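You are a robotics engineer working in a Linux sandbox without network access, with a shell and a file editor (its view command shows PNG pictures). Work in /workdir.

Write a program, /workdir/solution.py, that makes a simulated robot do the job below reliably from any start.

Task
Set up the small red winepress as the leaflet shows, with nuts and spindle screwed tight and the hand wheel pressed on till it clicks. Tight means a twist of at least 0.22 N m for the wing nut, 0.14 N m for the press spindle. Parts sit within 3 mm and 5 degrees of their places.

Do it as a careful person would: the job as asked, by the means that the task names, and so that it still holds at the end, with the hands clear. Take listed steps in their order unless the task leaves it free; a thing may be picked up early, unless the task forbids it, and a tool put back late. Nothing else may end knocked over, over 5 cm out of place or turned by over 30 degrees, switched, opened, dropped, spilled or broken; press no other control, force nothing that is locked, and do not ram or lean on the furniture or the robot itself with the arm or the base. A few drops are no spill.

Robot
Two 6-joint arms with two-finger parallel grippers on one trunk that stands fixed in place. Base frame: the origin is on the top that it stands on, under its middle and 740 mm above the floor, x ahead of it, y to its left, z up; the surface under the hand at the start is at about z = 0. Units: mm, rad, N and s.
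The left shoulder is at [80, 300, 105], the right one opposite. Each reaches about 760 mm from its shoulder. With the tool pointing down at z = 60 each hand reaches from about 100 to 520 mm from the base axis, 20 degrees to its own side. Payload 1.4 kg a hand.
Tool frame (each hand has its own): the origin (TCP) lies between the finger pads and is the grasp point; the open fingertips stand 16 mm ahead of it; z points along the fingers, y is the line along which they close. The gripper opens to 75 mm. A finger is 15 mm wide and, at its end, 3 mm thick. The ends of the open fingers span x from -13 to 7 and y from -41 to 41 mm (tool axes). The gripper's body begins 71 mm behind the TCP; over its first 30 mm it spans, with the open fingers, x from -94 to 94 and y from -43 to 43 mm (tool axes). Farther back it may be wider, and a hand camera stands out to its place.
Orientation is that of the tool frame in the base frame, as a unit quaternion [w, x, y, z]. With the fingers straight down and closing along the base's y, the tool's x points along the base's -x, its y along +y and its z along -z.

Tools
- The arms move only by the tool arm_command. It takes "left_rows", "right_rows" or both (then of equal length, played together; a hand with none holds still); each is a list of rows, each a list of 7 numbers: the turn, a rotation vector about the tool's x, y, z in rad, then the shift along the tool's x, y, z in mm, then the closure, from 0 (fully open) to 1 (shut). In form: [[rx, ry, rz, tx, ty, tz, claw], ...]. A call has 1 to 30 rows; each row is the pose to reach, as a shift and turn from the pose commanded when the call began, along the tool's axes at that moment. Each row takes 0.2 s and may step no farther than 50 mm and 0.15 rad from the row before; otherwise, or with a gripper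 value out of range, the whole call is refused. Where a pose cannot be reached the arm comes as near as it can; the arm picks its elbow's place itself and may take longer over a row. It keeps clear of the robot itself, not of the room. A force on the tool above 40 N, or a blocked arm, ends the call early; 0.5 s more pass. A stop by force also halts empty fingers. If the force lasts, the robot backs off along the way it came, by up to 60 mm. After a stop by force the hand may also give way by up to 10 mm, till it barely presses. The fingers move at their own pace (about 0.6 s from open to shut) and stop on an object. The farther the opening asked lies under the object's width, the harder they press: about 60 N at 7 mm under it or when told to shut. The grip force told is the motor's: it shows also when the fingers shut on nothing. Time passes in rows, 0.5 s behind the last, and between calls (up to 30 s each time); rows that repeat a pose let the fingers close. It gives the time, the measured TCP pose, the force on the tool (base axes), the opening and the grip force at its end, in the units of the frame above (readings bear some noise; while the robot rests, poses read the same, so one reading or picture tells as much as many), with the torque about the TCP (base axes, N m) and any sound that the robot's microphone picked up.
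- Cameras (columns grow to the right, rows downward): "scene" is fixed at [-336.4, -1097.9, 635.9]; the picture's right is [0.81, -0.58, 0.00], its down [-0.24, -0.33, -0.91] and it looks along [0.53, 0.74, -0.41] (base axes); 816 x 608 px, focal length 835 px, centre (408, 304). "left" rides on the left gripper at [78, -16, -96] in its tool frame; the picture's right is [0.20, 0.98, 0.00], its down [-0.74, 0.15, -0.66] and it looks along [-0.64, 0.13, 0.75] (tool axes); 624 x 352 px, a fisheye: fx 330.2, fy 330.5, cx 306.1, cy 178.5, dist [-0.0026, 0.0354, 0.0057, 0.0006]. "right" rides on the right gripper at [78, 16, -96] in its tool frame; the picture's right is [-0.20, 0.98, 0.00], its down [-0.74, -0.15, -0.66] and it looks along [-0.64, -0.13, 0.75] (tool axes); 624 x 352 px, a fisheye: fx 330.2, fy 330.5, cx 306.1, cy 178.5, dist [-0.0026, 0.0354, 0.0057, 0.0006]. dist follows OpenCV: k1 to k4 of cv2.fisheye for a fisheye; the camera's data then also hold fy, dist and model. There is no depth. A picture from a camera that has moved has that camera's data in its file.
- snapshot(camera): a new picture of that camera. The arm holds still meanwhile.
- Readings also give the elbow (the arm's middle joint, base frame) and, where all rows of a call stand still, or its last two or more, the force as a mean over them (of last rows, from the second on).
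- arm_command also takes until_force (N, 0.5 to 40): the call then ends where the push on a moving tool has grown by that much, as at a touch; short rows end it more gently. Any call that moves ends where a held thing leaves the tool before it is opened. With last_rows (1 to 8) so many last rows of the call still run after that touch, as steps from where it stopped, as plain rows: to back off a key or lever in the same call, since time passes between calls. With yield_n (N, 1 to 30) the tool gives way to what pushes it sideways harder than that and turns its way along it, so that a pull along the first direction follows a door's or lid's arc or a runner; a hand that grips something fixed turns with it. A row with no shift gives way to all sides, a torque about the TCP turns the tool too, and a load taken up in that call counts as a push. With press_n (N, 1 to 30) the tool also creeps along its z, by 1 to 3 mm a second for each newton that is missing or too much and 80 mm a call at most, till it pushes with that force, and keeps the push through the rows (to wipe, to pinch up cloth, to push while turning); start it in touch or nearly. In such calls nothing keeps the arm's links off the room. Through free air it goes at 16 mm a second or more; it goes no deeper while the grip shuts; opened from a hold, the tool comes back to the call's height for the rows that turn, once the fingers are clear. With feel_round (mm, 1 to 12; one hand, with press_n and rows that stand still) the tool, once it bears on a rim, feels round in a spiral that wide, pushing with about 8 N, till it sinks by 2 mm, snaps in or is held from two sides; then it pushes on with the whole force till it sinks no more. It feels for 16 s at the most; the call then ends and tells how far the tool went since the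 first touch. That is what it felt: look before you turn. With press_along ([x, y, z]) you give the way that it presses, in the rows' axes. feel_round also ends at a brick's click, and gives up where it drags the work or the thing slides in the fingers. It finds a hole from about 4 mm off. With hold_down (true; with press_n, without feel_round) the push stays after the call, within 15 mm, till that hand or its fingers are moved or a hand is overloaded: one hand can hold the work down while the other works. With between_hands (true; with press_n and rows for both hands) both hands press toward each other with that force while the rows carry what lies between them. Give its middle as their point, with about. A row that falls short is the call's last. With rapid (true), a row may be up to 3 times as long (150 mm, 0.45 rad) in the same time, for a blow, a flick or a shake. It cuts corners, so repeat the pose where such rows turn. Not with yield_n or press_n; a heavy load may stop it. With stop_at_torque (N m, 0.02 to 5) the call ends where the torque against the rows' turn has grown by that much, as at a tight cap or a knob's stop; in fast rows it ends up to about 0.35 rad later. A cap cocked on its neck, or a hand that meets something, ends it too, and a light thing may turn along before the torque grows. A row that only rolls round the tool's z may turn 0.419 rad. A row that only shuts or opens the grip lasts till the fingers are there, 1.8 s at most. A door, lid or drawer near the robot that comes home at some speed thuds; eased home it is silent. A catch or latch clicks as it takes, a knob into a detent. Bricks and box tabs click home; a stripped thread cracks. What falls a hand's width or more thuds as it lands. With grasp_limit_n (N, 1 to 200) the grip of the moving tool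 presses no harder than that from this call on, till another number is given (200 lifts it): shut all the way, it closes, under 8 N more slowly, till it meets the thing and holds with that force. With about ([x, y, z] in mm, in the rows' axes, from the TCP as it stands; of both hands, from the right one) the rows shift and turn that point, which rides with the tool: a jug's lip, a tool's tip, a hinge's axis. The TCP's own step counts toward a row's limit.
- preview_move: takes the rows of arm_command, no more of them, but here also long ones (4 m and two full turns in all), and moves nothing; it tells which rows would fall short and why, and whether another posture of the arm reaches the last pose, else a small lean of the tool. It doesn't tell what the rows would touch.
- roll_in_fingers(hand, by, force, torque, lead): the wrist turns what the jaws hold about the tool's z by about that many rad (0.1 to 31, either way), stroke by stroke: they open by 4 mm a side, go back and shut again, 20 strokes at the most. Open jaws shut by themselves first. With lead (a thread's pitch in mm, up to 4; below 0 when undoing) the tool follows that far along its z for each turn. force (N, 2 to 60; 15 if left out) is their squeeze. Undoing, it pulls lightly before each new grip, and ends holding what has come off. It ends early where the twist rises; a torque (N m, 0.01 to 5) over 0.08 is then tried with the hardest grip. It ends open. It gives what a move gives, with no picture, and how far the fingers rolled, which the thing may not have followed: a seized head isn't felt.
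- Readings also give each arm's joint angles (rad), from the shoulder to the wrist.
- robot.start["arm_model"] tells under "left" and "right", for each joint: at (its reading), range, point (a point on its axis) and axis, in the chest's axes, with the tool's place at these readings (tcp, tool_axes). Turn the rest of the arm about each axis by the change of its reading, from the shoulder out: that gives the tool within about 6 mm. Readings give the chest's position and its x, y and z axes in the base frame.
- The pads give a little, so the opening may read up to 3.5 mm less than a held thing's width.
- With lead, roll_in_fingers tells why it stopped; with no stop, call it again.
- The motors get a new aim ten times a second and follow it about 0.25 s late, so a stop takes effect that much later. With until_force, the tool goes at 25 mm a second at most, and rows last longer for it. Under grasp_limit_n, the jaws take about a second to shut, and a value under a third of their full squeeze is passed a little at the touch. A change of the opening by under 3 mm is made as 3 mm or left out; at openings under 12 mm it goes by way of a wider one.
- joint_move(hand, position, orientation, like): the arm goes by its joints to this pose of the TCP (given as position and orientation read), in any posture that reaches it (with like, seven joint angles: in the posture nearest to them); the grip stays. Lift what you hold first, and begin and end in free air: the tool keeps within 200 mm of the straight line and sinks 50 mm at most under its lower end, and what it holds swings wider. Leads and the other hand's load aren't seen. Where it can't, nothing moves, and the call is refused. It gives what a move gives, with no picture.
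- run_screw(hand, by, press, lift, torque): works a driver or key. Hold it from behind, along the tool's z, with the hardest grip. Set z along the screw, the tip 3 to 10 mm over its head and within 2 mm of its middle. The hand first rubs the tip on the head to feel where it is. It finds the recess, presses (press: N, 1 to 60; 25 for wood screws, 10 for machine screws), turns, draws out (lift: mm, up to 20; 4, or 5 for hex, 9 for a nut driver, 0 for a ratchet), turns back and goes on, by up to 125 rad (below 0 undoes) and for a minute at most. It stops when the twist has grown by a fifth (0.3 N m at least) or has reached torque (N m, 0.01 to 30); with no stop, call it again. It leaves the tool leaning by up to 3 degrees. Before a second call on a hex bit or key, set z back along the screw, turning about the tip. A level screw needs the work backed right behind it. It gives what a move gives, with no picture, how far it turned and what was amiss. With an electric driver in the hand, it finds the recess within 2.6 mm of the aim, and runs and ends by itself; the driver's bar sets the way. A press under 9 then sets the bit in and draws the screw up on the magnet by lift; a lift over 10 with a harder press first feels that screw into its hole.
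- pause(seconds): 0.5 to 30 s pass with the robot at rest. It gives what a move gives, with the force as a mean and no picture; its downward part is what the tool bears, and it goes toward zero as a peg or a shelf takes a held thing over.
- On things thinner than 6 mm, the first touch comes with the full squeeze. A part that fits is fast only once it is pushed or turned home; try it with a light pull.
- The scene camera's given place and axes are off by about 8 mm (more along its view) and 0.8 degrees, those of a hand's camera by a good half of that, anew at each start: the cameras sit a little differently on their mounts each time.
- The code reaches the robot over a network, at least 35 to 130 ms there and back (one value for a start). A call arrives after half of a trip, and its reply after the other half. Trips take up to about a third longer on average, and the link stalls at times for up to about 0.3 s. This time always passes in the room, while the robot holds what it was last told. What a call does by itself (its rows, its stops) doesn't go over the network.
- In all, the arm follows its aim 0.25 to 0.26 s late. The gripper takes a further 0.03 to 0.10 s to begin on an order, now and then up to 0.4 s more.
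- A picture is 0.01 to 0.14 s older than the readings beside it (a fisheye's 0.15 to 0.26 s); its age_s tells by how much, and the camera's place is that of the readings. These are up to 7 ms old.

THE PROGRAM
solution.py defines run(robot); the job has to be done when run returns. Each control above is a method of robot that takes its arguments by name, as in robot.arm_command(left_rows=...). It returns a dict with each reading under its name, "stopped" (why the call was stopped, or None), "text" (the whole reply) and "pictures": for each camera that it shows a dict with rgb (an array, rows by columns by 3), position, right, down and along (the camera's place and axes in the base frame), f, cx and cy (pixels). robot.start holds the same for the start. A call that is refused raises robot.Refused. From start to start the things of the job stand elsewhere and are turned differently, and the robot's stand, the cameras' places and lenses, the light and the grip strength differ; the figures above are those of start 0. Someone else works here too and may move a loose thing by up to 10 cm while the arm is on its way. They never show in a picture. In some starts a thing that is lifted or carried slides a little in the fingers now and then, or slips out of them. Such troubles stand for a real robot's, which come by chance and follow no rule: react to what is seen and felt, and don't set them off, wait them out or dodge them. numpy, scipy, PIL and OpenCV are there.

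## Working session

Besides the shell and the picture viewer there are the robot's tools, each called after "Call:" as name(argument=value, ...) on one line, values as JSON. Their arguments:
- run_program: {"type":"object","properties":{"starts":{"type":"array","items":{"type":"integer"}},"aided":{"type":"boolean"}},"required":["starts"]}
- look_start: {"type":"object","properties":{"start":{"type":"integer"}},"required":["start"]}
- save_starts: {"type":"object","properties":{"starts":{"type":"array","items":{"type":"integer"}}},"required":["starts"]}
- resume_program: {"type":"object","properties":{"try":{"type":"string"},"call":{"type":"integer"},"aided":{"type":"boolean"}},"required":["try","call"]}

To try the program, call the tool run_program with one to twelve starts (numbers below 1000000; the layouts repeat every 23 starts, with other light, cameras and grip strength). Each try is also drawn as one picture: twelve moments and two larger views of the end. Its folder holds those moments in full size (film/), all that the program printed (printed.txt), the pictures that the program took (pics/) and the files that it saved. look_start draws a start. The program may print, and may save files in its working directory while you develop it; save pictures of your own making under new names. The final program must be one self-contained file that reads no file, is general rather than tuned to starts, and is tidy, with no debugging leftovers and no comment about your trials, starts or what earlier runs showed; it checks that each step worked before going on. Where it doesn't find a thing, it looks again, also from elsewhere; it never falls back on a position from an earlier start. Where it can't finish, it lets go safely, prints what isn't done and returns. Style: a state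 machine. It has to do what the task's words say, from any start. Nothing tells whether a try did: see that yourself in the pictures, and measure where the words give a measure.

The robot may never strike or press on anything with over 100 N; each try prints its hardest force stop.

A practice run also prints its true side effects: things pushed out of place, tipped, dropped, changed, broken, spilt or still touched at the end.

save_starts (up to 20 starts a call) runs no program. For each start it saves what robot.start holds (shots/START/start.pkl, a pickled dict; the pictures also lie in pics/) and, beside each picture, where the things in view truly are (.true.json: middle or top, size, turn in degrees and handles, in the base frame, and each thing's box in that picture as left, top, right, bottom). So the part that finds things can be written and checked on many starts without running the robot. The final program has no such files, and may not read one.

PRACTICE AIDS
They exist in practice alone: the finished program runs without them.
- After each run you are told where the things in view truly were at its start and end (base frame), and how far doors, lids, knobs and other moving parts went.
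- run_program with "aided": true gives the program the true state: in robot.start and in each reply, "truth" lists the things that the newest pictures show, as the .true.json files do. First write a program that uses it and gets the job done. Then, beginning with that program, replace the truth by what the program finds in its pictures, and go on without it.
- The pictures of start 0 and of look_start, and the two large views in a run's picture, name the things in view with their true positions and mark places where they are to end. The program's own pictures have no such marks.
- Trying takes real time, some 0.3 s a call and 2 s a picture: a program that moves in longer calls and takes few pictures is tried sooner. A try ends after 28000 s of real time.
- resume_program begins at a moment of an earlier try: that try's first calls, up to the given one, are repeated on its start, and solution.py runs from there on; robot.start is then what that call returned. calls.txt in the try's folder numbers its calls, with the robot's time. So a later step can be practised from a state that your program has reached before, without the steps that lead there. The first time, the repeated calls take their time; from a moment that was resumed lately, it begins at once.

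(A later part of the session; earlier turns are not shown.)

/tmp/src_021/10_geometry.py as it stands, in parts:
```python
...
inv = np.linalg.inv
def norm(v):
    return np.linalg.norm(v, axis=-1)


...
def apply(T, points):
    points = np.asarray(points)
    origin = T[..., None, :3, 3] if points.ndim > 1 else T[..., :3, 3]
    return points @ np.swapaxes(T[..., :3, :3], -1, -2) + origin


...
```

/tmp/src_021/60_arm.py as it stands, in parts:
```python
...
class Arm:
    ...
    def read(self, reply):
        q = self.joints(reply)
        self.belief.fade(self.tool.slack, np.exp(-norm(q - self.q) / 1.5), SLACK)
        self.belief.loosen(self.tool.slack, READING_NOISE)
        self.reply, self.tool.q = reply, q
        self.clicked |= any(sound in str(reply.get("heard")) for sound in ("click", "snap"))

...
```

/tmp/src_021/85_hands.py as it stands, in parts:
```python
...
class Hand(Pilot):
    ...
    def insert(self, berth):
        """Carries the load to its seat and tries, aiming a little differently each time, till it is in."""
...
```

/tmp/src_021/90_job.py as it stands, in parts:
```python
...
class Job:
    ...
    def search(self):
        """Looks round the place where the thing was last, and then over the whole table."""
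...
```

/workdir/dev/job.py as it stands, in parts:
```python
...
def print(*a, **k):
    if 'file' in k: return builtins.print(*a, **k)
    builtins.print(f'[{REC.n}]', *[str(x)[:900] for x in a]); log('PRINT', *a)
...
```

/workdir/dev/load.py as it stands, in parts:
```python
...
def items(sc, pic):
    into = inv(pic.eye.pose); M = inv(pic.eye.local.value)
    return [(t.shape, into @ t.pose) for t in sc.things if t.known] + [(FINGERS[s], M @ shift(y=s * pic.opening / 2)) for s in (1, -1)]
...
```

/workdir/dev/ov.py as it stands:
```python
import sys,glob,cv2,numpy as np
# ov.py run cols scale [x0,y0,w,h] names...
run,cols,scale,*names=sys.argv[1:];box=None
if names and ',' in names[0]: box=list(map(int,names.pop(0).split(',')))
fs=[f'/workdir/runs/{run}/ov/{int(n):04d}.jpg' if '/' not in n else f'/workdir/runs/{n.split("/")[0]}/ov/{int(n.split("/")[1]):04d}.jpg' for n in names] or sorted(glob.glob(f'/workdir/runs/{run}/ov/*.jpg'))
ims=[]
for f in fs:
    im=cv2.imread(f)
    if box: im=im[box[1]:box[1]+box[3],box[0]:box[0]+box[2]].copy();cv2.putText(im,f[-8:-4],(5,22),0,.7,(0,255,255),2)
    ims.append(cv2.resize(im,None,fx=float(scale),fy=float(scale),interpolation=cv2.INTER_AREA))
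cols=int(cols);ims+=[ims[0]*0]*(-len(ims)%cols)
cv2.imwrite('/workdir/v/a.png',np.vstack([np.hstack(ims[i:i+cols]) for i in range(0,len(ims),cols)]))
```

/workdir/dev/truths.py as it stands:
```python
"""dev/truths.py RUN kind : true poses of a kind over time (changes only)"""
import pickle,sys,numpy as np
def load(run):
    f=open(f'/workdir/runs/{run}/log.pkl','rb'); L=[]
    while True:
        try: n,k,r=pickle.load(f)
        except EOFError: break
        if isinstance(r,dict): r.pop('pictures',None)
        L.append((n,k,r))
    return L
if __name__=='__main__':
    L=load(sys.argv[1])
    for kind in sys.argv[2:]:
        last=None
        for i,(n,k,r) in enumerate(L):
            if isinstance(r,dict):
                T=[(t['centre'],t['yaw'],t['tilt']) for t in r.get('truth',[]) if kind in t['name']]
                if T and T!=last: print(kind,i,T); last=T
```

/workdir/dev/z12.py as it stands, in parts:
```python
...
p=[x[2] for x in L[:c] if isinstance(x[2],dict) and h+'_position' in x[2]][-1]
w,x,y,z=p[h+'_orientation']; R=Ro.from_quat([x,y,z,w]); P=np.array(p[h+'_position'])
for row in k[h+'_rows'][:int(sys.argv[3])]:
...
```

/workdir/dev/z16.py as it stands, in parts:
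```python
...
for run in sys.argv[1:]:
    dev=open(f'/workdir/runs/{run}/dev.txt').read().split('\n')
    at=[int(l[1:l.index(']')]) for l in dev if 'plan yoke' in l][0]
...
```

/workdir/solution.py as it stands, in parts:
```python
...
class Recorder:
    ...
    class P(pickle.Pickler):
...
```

```bash
cd /workdir; awk -F'[][]' '$2>=325 && $2<=400' runs/021_start8/dev.txt | grep -v "head pan" | cut -c1-170 | head -60
```

```text
[327]  examine stave sup 0.93 moved (0.3 -0.5 -0.1 | -0.6 -0.3 0.0) tool (-0.4 -1.0 0.1 | 0.2 -0.0 0.1)
[327]   took True left open 11.1 w 12 pitch 30 grip 59.5
[327] INSERT stave t 907 real 1888 cpu 169
[329]  examine stave sup 1.05 moved (-0.2 0.1 0.1 | -0.1 0.1 0.1) tool (-0.9 -0.7 0.3 | -0.1 -0.0 0.1)
[331]  examine stave sup 1.01 moved (-0.2 -0.0 -0.3 | 0.4 0.2 -0.0) tool (0.4 -0.3 0.5 | 0.1 0.1 0.0)
[331]   lined (0.5 -0.3 25.4 | -0.4 -0.1 0.3) want (0.0 0.0 25.5 | 0.0 0.0 0.0) F [ 0.6 -0.8  1.2]
[332]   guided (0.6 -0.7 11.1 | -0.4 -0.4 -0.2) want (0.0 0.0 16.0 | 0.0 0.0 0.0) F [0.9 0.  0. ] open 11.1
[333]   guided (1.2 -0.2 -0.9 | -0.3 -0.3 -0.2) want (0.6 -0.7 3.0 | 0.0 0.0 0.0) F [ 1.  -1.7  1.9] open 11.1
[333]   try_seat True [0. 0.]
[335]   let go
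[335] CHECK stave t 933 real 1926 cpu 173
[337]  examine stave sup 0.85 moved (1.0 -0.0 -0.2 | -0.5 -0.5 -0.1) tool (-0.8 -0.4 -0.6 | -0.1 -0.1 -0.1)
[337]   sits (0.0 0.0 -0.0 | 0.0 -0.0 -0.0) ([305.0, -109.0, 101.0], 180.0, 0)
[337] ADVANCE stave t 936 real 1931 cpu 174
[337] CHOOSE stave t 936 real 1931 cpu 174
[337]  plan stave left cost 2.0 w 12 pitch 30 spot False seat (33.5 33.5 0.0 | 0.0 0.0 45.0)
[337] FETCH stave t 936 real 1931 cpu 174
[340]  examine stave sup 1.02 moved (-0.1 0.3 -0.0 | -0.1 -0.0 0.1) tool (0.3 -0.8 0.4 | 0.2 0.1 0.1)
[342]  examine stave sup 0.89 moved (-0.2 0.0 -0.0 | -0.2 -0.0 0.0) tool (0.3 0.9 0.3 | -0.2 0.1 -0.2)
[347]  examine stave sup 0.96 moved (-0.2 0.8 -2.7 | 0.3 0.1 0.0) tool (-0.4 0.1 0.0 | -0.0 -0.1 -0.0)
[347]   took True left open 10.7 w 12 pitch 30 grip 60.2
[347] INSERT stave t 956 real 1947 cpu 175
[349]  examine stave sup 0.85 moved (0.0 -0.5 3.6 | -0.1 -0.2 -0.9) tool (-0.6 -1.9 -0.3 | 0.4 -0.1 0.1)
[350] PRINT INSERT: the left arm is held back
[350] RECOVER stave t 969 real 1965 cpu 178
[351] INSERT stave t 972 real 1967 cpu 178
[353]  examine stave sup 0.90 moved (-0.1 -0.2 -0.3 | -0.2 0.2 0.6) tool (0.2 -1.2 -0.2 | 0.2 0.0 0.0)
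[355]  examine stave sup 0.87 moved (-0.3 -0.0 -1.7 | 0.0 0.2 0.0) tool (0.1 -0.6 -0.2 | 0.1 0.0 0.0)
[359]   lined (5.1 1.1 26.6 | 0.3 -0.8 -0.4) want (0.0 0.0 25.5 | 0.0 0.0 0.0) F [-1.3  0.  -1.2]
[360]   guided (6.5 -1.2 18.8 | -0.1 -1.0 -0.6) want (0.0 0.0 16.0 | 0.0 0.0 0.0) F [-1.4 -2.3  4.7] open 10.4
[361]   guided (7.1 1.6 18.7 | 1.9 -0.5 -0.1) want (6.5 -1.2 3.0 | 0.0 0.0 0.0) F [-1.5  0.2  3.6] open 10.4
[361]   try_seat False [0. 0.]
[365]  examine stave sup 0.85 moved (-7.3 0.1 6.6 | -0.1 6.7 -0.8) tool (-0.1 -0.6 -0.3 | 0.2 -0.0 0.1)
[366] PRINT STOPPED 366 arm_command stopped in row 7 (left hand): the held thing left the tool; the commanded pose is now the measured one
[366]    reply {'stopped in row 7 (left hand)': 'the held thing left the tool; the commanded pose is now the measured one'}
[366] PRINT INSERT: the left arm stopped short: stopped in row 7 (left hand): the held thing left the tool; the commanded pose is now the measured one
[366] RECOVER stave t 1020 real 2099 cpu 184
[368]   let go
[370] CHECK stave t 1027 real 2105 cpu 184
[371]  examine stave sup 0.54 moved (3.1 -0.1 2.2 | -0.2 2.6 5.7) tool (-1.3 2.8 0.4 | -0.4 -0.2 -0.2)
[373]  examine stave sup 0.59 moved (-23.7 4.8 -35.5 | -0.8 -0.4 -6.3) tool (-0.8 -0.3 -0.8 | 0.1 -0.3 -0.3)
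[375]  examine stave sup 0.94 moved (-10.8 -7.1 -4.9 | -2.6 7.5 -2.7) tool (-0.2 -0.0 -0.0 | -0.0 0.1 -0.2)
[375] PRINT CHECK: the stave is 11.7 mm beside its seat, -3.7 mm above it and leans by 8 degrees
[375]   sits (10.1 5.9 -3.7 | 3.9 -7.3 -1.5) ([311.0, -149.0, 101.0], -135.0, 13)
[375] RECOVER stave t 1042 real 2122 cpu 188
[375] CHOOSE stave t 1042 real 2122 cpu 188
[375]  plan stave left cost 3.3 w 12 pitch 35 spot False seat (33.5 33.5 0.0 | 0.0 0.0 45.0)
[375] FETCH stave t 1042 real 2122 cpu 188
[378]  examine stave sup 0.71 moved (-7.2 -2.1 0.2 | 0.3 2.7 1.7) tool (-0.0 -0.4 0.6 | 0.1 -0.0 -0.1)
[380]  examine stave sup 1.01 moved (-3.0 3.1 1.6 | 5.0 -2.1 -0.9) tool (-0.5 0.3 0.2 | -0.0 -0.1 -0.0)
[381] PRINT FETCH: the left arm is held back
[381] RECOVER stave t 1061 real 2148 cpu 192
[382] CHOOSE stave t 1063 real 2151 cpu 192
[382]  plan stave left cost 5.0 w 12 pitch 50 spot False seat (33.5 33.5 0.0 | 0.0 0.0 45.0)
[382] FETCH stave t 1063 real 2151 cpu 193
[385]  examine stave sup 0.45 moved (-0.1 0.0 0.1 | -0.0 0.0 -0.0) tool (0.7 -0.7 0.2 | 0.1 0.1 -0.2)
[386] SEARCH stave t 1072 real 2161 cpu 195
[394]  locate stave False [ 312.22 -160.8   100.1 ] z axis [0.12 0.08 0.99] ([304.0, -155.0, 101.0], -139.0, 0)
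[394] CHOOSE stave t 1094 real 2180 cpu 196
[394]  plan stave right cost 6.2 w 26 pitch 50 spot False seat (33.5 33.5 0.0 | 0.0 0.0 45.0)
```

```bash
cd /workdir; export OMP_NUM_THREADS=1 OPENBLAS_NUM_THREADS=1; python3 - <<'E'
import sys; sys.path.insert(0,'/workdir/dev')
from truths import *
L=load('021_start8');last=None
for i,(n,k,r) in enumerate(L):
    if 346<=i<=372 and isinstance(r,dict) and 'left_position' in r:
        T=[(*map(int,t['centre']),int(t['yaw']),t['tilt']) for t in r.get('truth',[]) if 'stave' in t['name'] and t['centre'][2]>90]
        print(i,n[:4],r['left_position'],r['left_opening'],r['left_force'],[t for t in T if t not in (last or [])],r.get('heard') or '')
        last=T
E
python3 dev/ov.py 021_start8 3 0.55 347 349 353 355 365 373
```

```text
346 arm_ [303.6, 290.3, 116.4] 10.7 [-0.3, -0.4, -0.9] [(320, -76, 101, -45, 0), (352, -157, 101, -91, 0), (386, -77, 101, -136, 0), (305, -109, 101, 180, 0), (353, -63, 101, -91, 0), (386, -144, 101, 135, 0), (400, -110, 101, 0, 0)] 
348 arm_ [318.6, -137.7, 184.2] 10.7 [0.8, -2.0, 1.5] [(316, -148, 123, -135, 1), (306, -109, 101, 180, 0)] 
350 arm_ [320.8, -136.7, 183.1] 10.7 [-1.0, -1.0, 2.5] [(318, -148, 123, -134, 1)] 
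351 arm_ [295.0, -149.9, 190.5] 10.7 [0.4, -1.5, 1.3] [(295, -159, 130, -134, 1)] 
352 arm_ [314.3, -142.8, 165.1] 10.7 [-1.3, -1.8, 0.5] [(308, -152, 105, -135, 4)] 
354 arm_ [314.8, -140.5, 170.4] 10.7 [-0.3, -2.0, -0.7] [(308, -151, 109, -135, 4), (353, -157, 101, -90, 0), (386, -76, 101, -135, 0), (353, -63, 101, -90, 0), (386, -143, 101, 135, 0)] 
356 arm_ [316.0, -138.2, 172.4] 10.7 [-0.6, 0.3, -0.9] [(310, -150, 112, -135, 5)] 
357 arm_ [317.9, -138.1, 168.4] 10.4 [-0.8, -1.6, 0.5] [(311, -151, 107, -135, 7)] 
358 arm_ [319.7, -137.3, 168.3] 10.4 [-1.1, 0.2, -2.0] [(312, -151, 108, -135, 8)] 
359 arm_ [319.8, -136.9, 169.3] 10.4 [-1.3, 0.0, -1.2] [(312, -151, 109, -135, 9), (387, -76, 101, -135, 0)] 
360 arm_ [318.4, -136.2, 161.4] 10.4 [-1.4, -2.3, 4.7] [(311, -150, 101, -135, 9)] 
361 arm_ [316.8, -137.3, 160.7] 10.4 [-1.5, 0.2, 3.6] [(310, -151, 101, -135, 8)] 
362 arm_ [316.9, -137.3, 161.9] 10.4 [-2.4, 2.4, -2.2] [(310, -151, 102, -135, 8)] 
363 arm_ [317.2, -136.8, 168.4] 10.4 [-1.3, 0.9, -2.3] [(311, -150, 108, -135, 8)] 
364 arm_ [320.9, -137.8, 170.5] 10.4 [-2.6, 0.8, -0.9] [(312, -151, 110, -135, 8)] 
366 arm_ [329.9, -127.8, 165.9] 0.0 [0.7, -1.9, 1.3] [(311, -149, 101, -135, 13), (353, -62, 101, -90, 0)] 
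367 arm_ [334.0, -121.8, 170.0] 0.0 [-0.8, -1.0, 0.8] [] 
368 arm_ [334.0, -121.6, 169.6] 10.0 [-0.4, -1.1, 0.1] [] 
369 arm_ [308.8, -102.0, 221.0] 10.0 [-0.2, 0.4, -0.4] [] 
370 join [309.3, -104.2, 219.4] 10.0 [-1.2, 1.9, -1.0] [] 
372 arm_ [386.3, -27.4, 210.7] 10.0 [1.7, -0.3, 0.1] [] 
```

View /workdir/v/a.png

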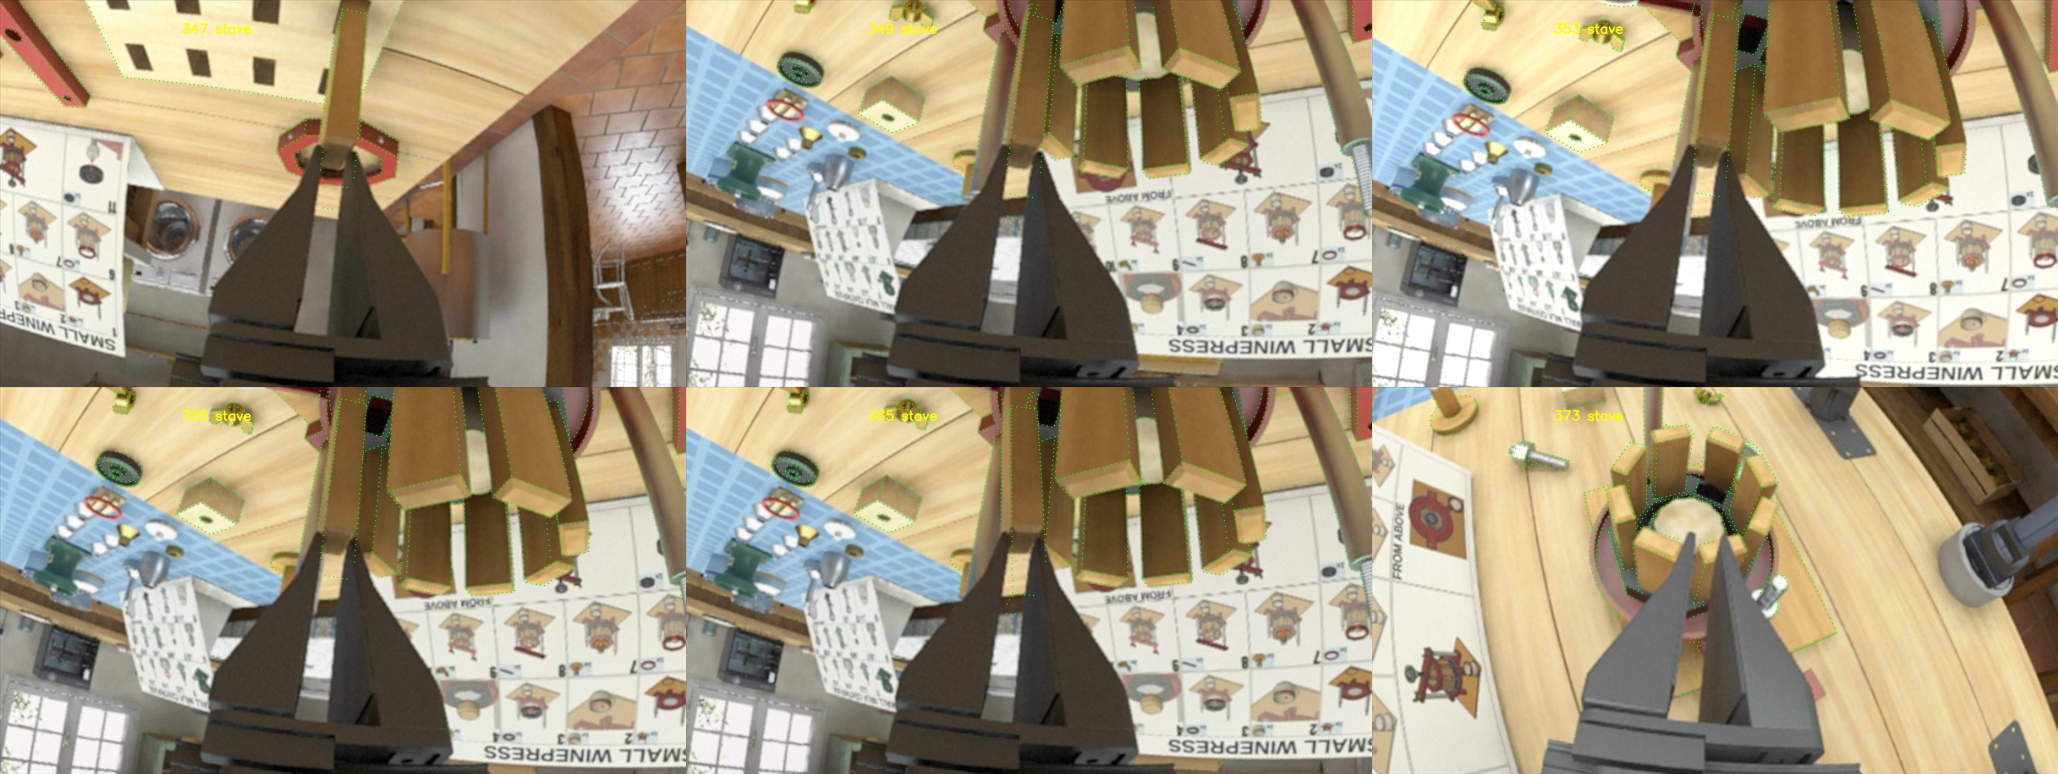

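```bash
cd /workdir; export OMP_NUM_THREADS=1 OPENBLAS_NUM_THREADS=1; cat > dev/z17.py <<'E'
# true slides in the fingers during carries
import sys,re; sys.path.insert(0,'/workdir/dev')
from truths import *
from scipy.spatial.transform import Rotation as Ro
for run in sys.argv[1:]:
    L=load(run);dev=open(f'/workdir/runs/{run}/dev.txt').read().split('\n');out=[];N=0
    for j,l in enumerate(dev):
        if ' took True' not in l: continue
        a=int(l[1:l.index(']')]);h=l.split()[3];kind=dev[j+1].split()[2]
        b=next((int(x[1:x.index(']')]) for x in dev[j+1:] if re.search('lined|guided|let go|PRINT',x)),None)
        if b is None: continue
        rel=[]
        for i in range(a-2,b+1):
            n,k,r=L[i]
            if not isinstance(r,dict) or h+'_position' not in r: continue
            w,x,y,z=r[h+'_orientation'];R=Ro.from_quat([x,y,z,w]);P=np.array(r[h+'_position'])
            T=[(R.inv().apply(np.array(t['centre'])-P),t) for t in r.get('truth',[]) if kind in t['name']]
            if not T or r[h+'_opening']<2: continue
            if rel: T.sort(key=lambda t:np.linalg.norm(t[0]-rel[-1][1]))
            else: T.sort(key=lambda t:np.linalg.norm(np.array(t[1]['centre'])[:2]-P[:2]))
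            rel.append((i,T[0][0],R,T[0][1]))
        N+=1
        if len(rel)>2:
            d=rel[-1][1]-rel[1][1]
            if np.linalg.norm(d)>5.5: out.append(f"{kind} {a} tool{d.round()} world{rel[-1][2].apply(d).round()} tilt {rel[1][3]['tilt']}>{rel[-1][3]['tilt']}")
    print(run,N,*out,sep='\n    ' if out else ' ')
E
timeout 560 python3 dev/z17.py 018_start{0,1,13,21,3,5,7,9} 021_start{2,4,5,8,10,12,15,16,17}
```

```text
018_start0 0
018_start1 0
018_start13 0
018_start21 0
018_start3 0
018_start5 0
018_start7 0
018_start9 0
021_start2
    20
    beaker 56 tool[ 3. -8.  1.] world[-5.  7. -1.] tilt 1>0
    ring 86 tool[ 6. -4. -5.] world[-3.  7.  4.] tilt 0>0
    stave 201 tool[ 8.  7. -5.] world[-9.  7.  2.] tilt 0>1
    stave 222 tool[ 8.  5. -6.] world[-9.  6.  3.] tilt 1>1
    stave 244 tool[ 2. -7. -0.] world[ 4. -7. -1.] tilt 0>1
    stave 265 tool[ 4. -6. -3.] world[-7.  0.  1.] tilt 1>1
    stave 285 tool[ 1. -8. -1.] world[ 4. -7.  0.] tilt 0>1
    stave 306 tool[ 1. -8. -3.] world[-2. -8.  2.] tilt 1>1
    stave 330 tool[ 4. -9. -4.] world[-10.  -2.   2.] tilt 0>0
    stave 350 tool[ 3. -9. -3.] world[-5. -8.  1.] tilt 0>1
    yoke 421 tool[ 3. -6. -2.] world[-6.  4. -0.] tilt 1>0
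    nut 444 tool[2. 9. 5.] world[-8.  6. -4.] tilt 90>0
    nut 723 tool[-9.  2. -8.] world[-8.  3.  9.] tilt 90>1
021_start4
    21
    beaker 56 tool[-6.  3.  4.] world[ 4. -4. -5.] tilt 0>0
    ring 84 tool[-3. -3.  4.] world[-3. -4. -3.] tilt 0>0
    parcel 106 tool[ -6. -11.   0.] world[11. -7.  1.] tilt 0>0
    stave 128 tool[-5.  0. -2.] world[2. 2. 4.] tilt 0>1
    stave 150 tool[17.  1.  0.] world[ -1. -10. -13.] tilt 1>0
    stave 171 tool[-4. -3.  4.] world[-4. -5. -3.] tilt 1>0
    stave 192 tool[-1.  8. -2.] world[-6.  5.  3.] tilt 1>0
    stave 217 tool[ 4. -3.  5.] world[-2. -1. -7.] tilt 0>1
    stave 242 tool[ 4.  8. -5.] world[-8. -7. -1.] tilt 1>5
    stave 334 tool[-2. -2.  5.] world[-2. -4. -4.] tilt 0>1
    stave 355 tool[6. 1. 2.] world[-4.  1. -5.] tilt 0>1
    stave 379 tool[-2. -4.  3.] world[-3. -3. -3.] tilt 0>0
    stave 398 tool[-6.  4. -1.] world[1. 6. 4.] tilt 1>1
    hoop 420 tool[ 0. -5.  6.] world[-5. -3. -5.] tilt 0>1
    plunger 444 tool[-6. -9.  1.] world[10. -3.  1.] tilt 0>0
    yoke 481 tool[ 8. -1. -5.] world[ 1. -9. -1.] tilt 1>0
    nut 504 tool[ 7. -4.  2.] world[ 4. -3. -7.] tilt 90>1
    nut 696 tool[ 6. -8.  6.] world[ 7. -2. -9.] tilt 91>92
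    nut 856 tool[-7. -0. -6.] world[-2.  5.  7.] tilt 90>1
021_start5
    11
    stave 154 tool[-4.  2. -5.] world[-2.  1.  6.] tilt 1>2
    stave 179 tool[-7.  0. -5.] world[-0.  2.  8.] tilt 1>0
    stave 422 tool[-2.  1. -7.] world[-2.  0.  7.] tilt 0>1
    stave 445 tool[-5.  0. -6.] world[1. 0. 8.] tilt 0>1
    stave 618 tool[-5. -5.  3.] world[-5. -6.  0.] tilt 0>4
021_start8
    20
    stave 187 tool[ 2.  4. -6.] world[-4. -6.  2.] tilt 0>1
    stave 274 tool[ 3. -5.  3.] world[-0. -5. -4.] tilt 0>1
    stave 327 tool[-0. -4.  7.] world[-4. -3. -6.] tilt 0>1
    stave 347 tool[ 3. -9.  3.] world[-7. -5. -4.] tilt 0>1
    hoop 428 tool[-2. -3.  6.] world[-3. -5. -4.] tilt 0>0
    nut 693 tool[ 8. -1. -0.] world[-1. -3. -7.] tilt 90>0
021_start10
    20
    beaker 56 tool[-4.  4. -1.] world[-1.  5.  2.] tilt 0>1
    ring 78 tool[ 5. -3.  4.] world[-2.  4. -5.] tilt 0>0
    parcel 102 tool[-6.  3.  2.] world[5. 5. 1.] tilt 0>1
    stave 122 tool[ 2. -4. -5.] world[-1. -6.  3.] tilt 0>0
    stave 145 tool[-1.  9. -4.] world[-8. -2.  4.] tilt 0>1
    stave 170 tool[4. 7. 2.] world[ 1.  7. -3.] tilt 0>1
    stave 189 tool[ 4. -5. -5.] world[-1. -8.  2.] tilt 1>1
    stave 209 tool[ 6. -5. -2.] world[ 4. -6. -5.] tilt 1>1
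    stave 229 tool[-1. -4. -6.] world[ 1. -6.  5.] tilt 1>0
    stave 254 tool[10. -3. -0.] world[-3.  7. -7.] tilt 1>1
    stave 277 tool[  5.   1. -11.] world[-10.   2.   7.] tilt 0>1
    stave 299 tool[ 10. -10.  -9.] world[ -9. -14.  -1.] tilt 1>3
    stave 318 tool[-4.  6.  4.] world[-0.  8. -1.] tilt 0>0
    hoop 361 tool[6. 1. 2.] world[-1.  3. -6.] tilt 0>0
    plunger 390 tool[-4.  2.  4.] world[ 3.  5. -2.] tilt 0>0
    yoke 419 tool[ 5. -8. -1.] world[-8.  5. -3.] tilt 0>0
    nut 448 tool[-3.  3. -5.] world[-4.  2.  4.] tilt 90>0
    nut 642 tool[ 0.  8. -3.] world[-7.  5. -0.] tilt 90>1
021_start12
    19
    ring 83 tool[31. -6. -1.] world[ -6.  29. -13.] tilt 1>0
    parcel 106 tool[-5. 10. -2.] world[-2. 11.  3.] tilt 0>1
    stave 126 tool[ 9. 16. -4.] world[ 4. 18. -2.] tilt 0>1
    stave 151 tool[-5. -9.  3.] world[9. 6. 0.] tilt 0>0
    stave 173 tool[-7. -7.  1.] world[ 9. -1.  3.] tilt 0>0
    stave 197 tool[-7. -8. -1.] world[ 4. -7.  6.] tilt 0>0
    stave 218 tool[11. 11. -4.] world[-1. 16. -4.] tilt 0>1
    stave 249 tool[ 17.  -3. -10.] world[-3. 20. -2.] tilt 0>0
    stave 273 tool[-6. 14.  4.] world[ 7. 14. -1.] tilt 1>1
    stave 297 tool[30. 22. -1.] world[ -1.  31. -22.] tilt 1>2
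    hoop 317 tool[21. 10. -9.] world[ 9. 22. -4.] tilt 1>0
    yoke 366 tool[ 18. -17. -19.] world[-18.  26.  -2.] tilt 0>1
    nut 391 tool[-1.  4. -5.] world[-6. -1.  2.] tilt 92>2
    nut 583 tool[-11.   6. -10.] world[-13.  -1.   8.] tilt 90>0
    spindle 767 tool[-8.  1.  4.] world[-3. -8. -2.] tilt 82>83
021_start15
    22
    beaker 56 tool[-5. 15. -3.] world[  9. -13.   2.] tilt 1>2
    ring 81 tool[-8.  1.  7.] world[ 2. -9. -5.] tilt 0>1
    parcel 100 tool[ 6. -1. -5.] world[-7. -0.  3.] tilt 0>0
    stave 120 tool[-2. -9. -2.] world[ 2. -9.  3.] tilt 0>0
    stave 142 tool[ -0. -11.  -1.] world[  1. -11.   2.] tilt 1>1
    stave 166 tool[ 6. -3.  1.] world[-0. -5. -4.] tilt 1>3
    stave 188 tool[-6. -2.  2.] world[ 3. -6.  1.] tilt 0>1
    stave 253 tool[-7. -6.  1.] world[  2. -10.   2.] tilt 0>1
    stave 273 tool[-2. -7. -0.] world[ 3. -6.  1.] tilt 0>1
    hoop 296 tool[-8. -7.  1.] world[  1. -10.   6.] tilt 0>1
    plunger 317 tool[ 4. -0. -6.] world[-7. -1.  3.] tilt 0>0
    yoke 337 tool[-7. -8.  2.] world[ -4. -10.  -1.] tilt 0>0
    yoke 357 tool[ 4. -4.  6.] world[ 4.  2. -7.] tilt 1>0
    nut 467 tool[10. -1.  3.] world[ 3.  4. -9.] tilt 90>2
    nut 564 tool[-7. -4. -6.] world[-6. -3.  7.] tilt 90>0
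    nut 757 tool[29. -1.  2.] world[  6.   5. -28.] tilt 120>3
021_start16
    20
    parcel 113 tool[-2. -5.  1.] world[ 5. -3. -1.] tilt 0>0
    stave 221 tool[-4. 10. -8.] world[-10.  -2.   8.] tilt 0>0
    stave 245 tool[-1.  7. -9.] world[-8.  3.  8.] tilt 0>2
    stave 538 tool[-5. -2. -3.] world[-0. -2.  6.] tilt 0>0
    stave 631 tool[3. 0. 5.] world[ 0. -0. -6.] tilt 6>1
    stave 655 tool[-4.  2.  4.] world[ 5. -2. -2.] tilt 0>3
    stave 710 tool[10.  1.  3.] world[ 1.  6. -9.] tilt 0>1
    stave 1097 tool[6. 1. 2.] world[ 1.  0. -6.] tilt 91>0
    yoke 1172 tool[ 2. 11. -7.] world[-11.  -5.   5.] tilt 0>0
    nut 1390 tool[11. -1.  3.] world[  2.   1. -11.] tilt 90>0
021_start17
    18
    parcel 101 tool[ -6. -11.   2.] world[10. -7. -0.] tilt 0>0
    stave 125 tool[-5. -5.  4.] world[8. 1. 0.] tilt 1>0
    stave 167 tool[-4. 16. -7.] world[-16.   0.   8.] tilt 0>1
    stave 191 tool[-0. 13. -6.] world[-11.   7.   4.] tilt 0>1
    stave 212 tool[-3.  9. -4.] world[-1.  9.  5.] tilt 0>0
    stave 243 tool[-2.  8. -4.] world[-1.  8.  5.] tilt 0>0
    stave 264 tool[ 1. 12. -8.] world[-13.   4.   5.] tilt 0>1
    stave 285 tool[ 2. -5.  1.] world[-5.  2. -2.] tilt 0>0
    stave 310 tool[ 3. -5.  1.] world[-5. -2. -2.] tilt 0>0
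    hoop 334 tool[-0. -7.  3.] world[-7. -1. -3.] tilt 0>0
    plunger 359 tool[-1. -9. -1.] world[ 4. -8.  1.] tilt 0>1
    yoke 397 tool[ 5. 13. -6.] world[-14.  -7.   3.] tilt 0>0
    nut 420 tool[12. -5.  7.] world[  7.  -3. -13.] tilt 89>1
    nut 623 tool[10. -4.  3.] world[  4.  -1. -10.] tilt 90>0
```

```bash
cd /workdir; export OMP_NUM_THREADS=1 OPENBLAS_NUM_THREADS=1; cat > dev/z17.py <<'E'
# true height against the model's at each first line-up
import sys,re; sys.path.insert(0,'/workdir/dev')
from truths import *
Z=dict(beaker=27,ring=67,stave=101,parcel=79,hoop=141,plunger=130,yoke=173,nut=191,spindle=203);S={}
for run in sys.argv[1:]:
    L=load(run);dev=open(f'/workdir/runs/{run}/dev.txt').read().split('\n');kind=None;ex=[]
    for l in dev:
        if ' INSERT ' in l: kind=l.split()[2];ex=[]
        if 'examine' in l: ex.append(l)
        if ' lined ' in l and kind in Z:
            i=int(l[1:l.index(']')]);z=float(l.split()[4]);r=L[i][2] if 'left_position' in L[i][2] else L[i-1][2]
            T=[t['centre'][2]-Z[kind] for t in r.get('truth',[]) if kind in t['name']]
            if T:
                T=[t for t in T if t!=0] or T
                e=min(T,key=lambda t:abs(t-z))-z;S.setdefault(kind,[]).append(e)
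                if abs(e)>2.4: print(run,i,kind,f'{e:.1f}',[x.split()[4]+' '+x.split()[8] for x in ex])
            kind=None
for k,v in S.items(): print(k,len(v),np.median(v).round(1),np.percentile(v,[5,25,75,95]).round(1))
E
timeout 560 python3 dev/z17.py 018_start{0,1,13,21,3,5,7,9} 019_start{2,4,6,8,10,11,12,14} 021_start{2,4,5,8,10,12,15,16,17}; for r in runs/018_start{0,1,13,21,3,7,9} runs/021_start{2,4,8,10,12,15,16,17}; do awk '$2=="INSERT"&&$3=="stave"{f=1} ($2=="CHECK"||$2=="RECOVER"){f=0} f&&/guided/&&/ 16.0 \| 0.0/{printf "%d ", $5+0.5}' $r/dev.txt; done | tr ' ' '\n' | sort -n | uniq -c | awk '{printf "%s:%s ",$2,$1}'; grep -h "examine" runs/0{18,19,21}_*/dev.txt | wc -l
```

```text
018_start0 212 stave 2.6 ['0.89 0.0', '0.91 0.0']
018_start0 434 hoop -4.9 ['1.15 0.1', '1.11 0.0']
018_start21 472 yoke -2.6 ['0.90 0.5', '0.95 -0.0']
018_start7 220 stave -4.9 ['1.13 0.1', '1.13 2.1']
019_start10 165 stave 2.8 ['1.07 1.5', '1.08 -1.5']
019_start10 271 stave -15.0 ['0.83 0.5', '0.81 -0.1']
021_start5 162 stave -10.0 ['0.91 0.8', '0.93 0.4']
021_start5 628 stave -7.0 ['0.87 5.5', '0.96 -0.2']
021_start8 359 stave -18.6 ['0.90 -0.3', '0.87 -1.7']
021_start15 64 beaker 3.1 ['0.93 0.3', '0.83 0.0']
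021_start17 129 stave 2.6 ['1.06 -0.2', '1.10 0.1']
beaker 25 0.2 [-0.8 -0.2  0.6  1.3]
ring 26 0.2 [-0.6  0.   0.7  0.9]
parcel 24 0.0 [-1.  -0.2  0.5  1.1]
stave 190 0.5 [-1.1 -0.1  1.3  2. ]
hoop 18 0.2 [-1.2 -0.2  0.6  1. ]
plunger 18 0.2 [-0.8 -0.2  0.5  1. ]
yoke 17 -0.4 [-1.6 -0.6 -0.3  0.7]
nut 30 -0.1 [-1.6 -0.9  0.5  1.1]
5:1 6:2 7:5 8:11 9:5 10:12 11:19 12:21 13:26 14:11 15:3 16:2 17:1 18:1 19:16 20:9 21:11 22:10 23:6 3260
```

```bash
cd /workdir; ls; wc -l src/*.py; cat build.sh; cat dev/cfg.json; ls runs
```

```text
__pycache__
build.sh
cases
dev
pics
runs
sheet.py
shots
solution.py
src
start0
v
   163 src/10_geometry.py
   246 src/20_shapes.py
   160 src/30_belief.py
   238 src/40_vision.py
   259 src/50_search.py
   200 src/60_arm.py
   216 src/70_scene.py
   142 src/75_paths.py
   151 src/78_parts.py
   239 src/80_plans.py
   328 src/85_hands.py
   274 src/90_job.py
  2616 total
#!/bin/bash
# ./build.sh            -> final program ; ./build.sh dev/x.py ... -> with dev tails
cd /workdir
out=${OUT:-solution.py}
: > $out
first=1
for f in src/*.py "$@"; do
  [ $first = 1 ] || printf '\n\n' >> $out
  first=0
  cat $f >> $out
done
python3 -m py_compile $out && wc -l $out
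{"patience": 9, "resume": {}, "drops": {}}
002_start1
004_start1
005_start1
006_start10
006_start3
007_start0
007_start13
007_start2
007_start21
007_start6
008_start1
008_start10
008_start13
008_start14
008_start21
008_start40
009_start1
009_start21
009_start40
010_start21
011_start21
012_start21
013_start21
014_start10
014_start15
014_start2
014_start21
014_start40
014_start6
015_start0
015_start2
015_start21
015_start6
016_start21
017_start2
017_start21
017_start6
018_start0
018_start1
018_start13
018_start21
018_start3
018_start5
018_start7
018_start9
019_start10
019_start11
019_start12
019_start14
019_start2
019_start4
019_start6
019_start8
020_start10
020_start11
020_start12
020_start14
020_start15
020_start16
020_start17
020_start2
020_start4
020_start5
020_start6
020_start8
021_start10
021_start11
021_start12
021_start14
021_start15
021_start16
021_start17
021_start2
021_start4
021_start5
021_start6
021_start8
```

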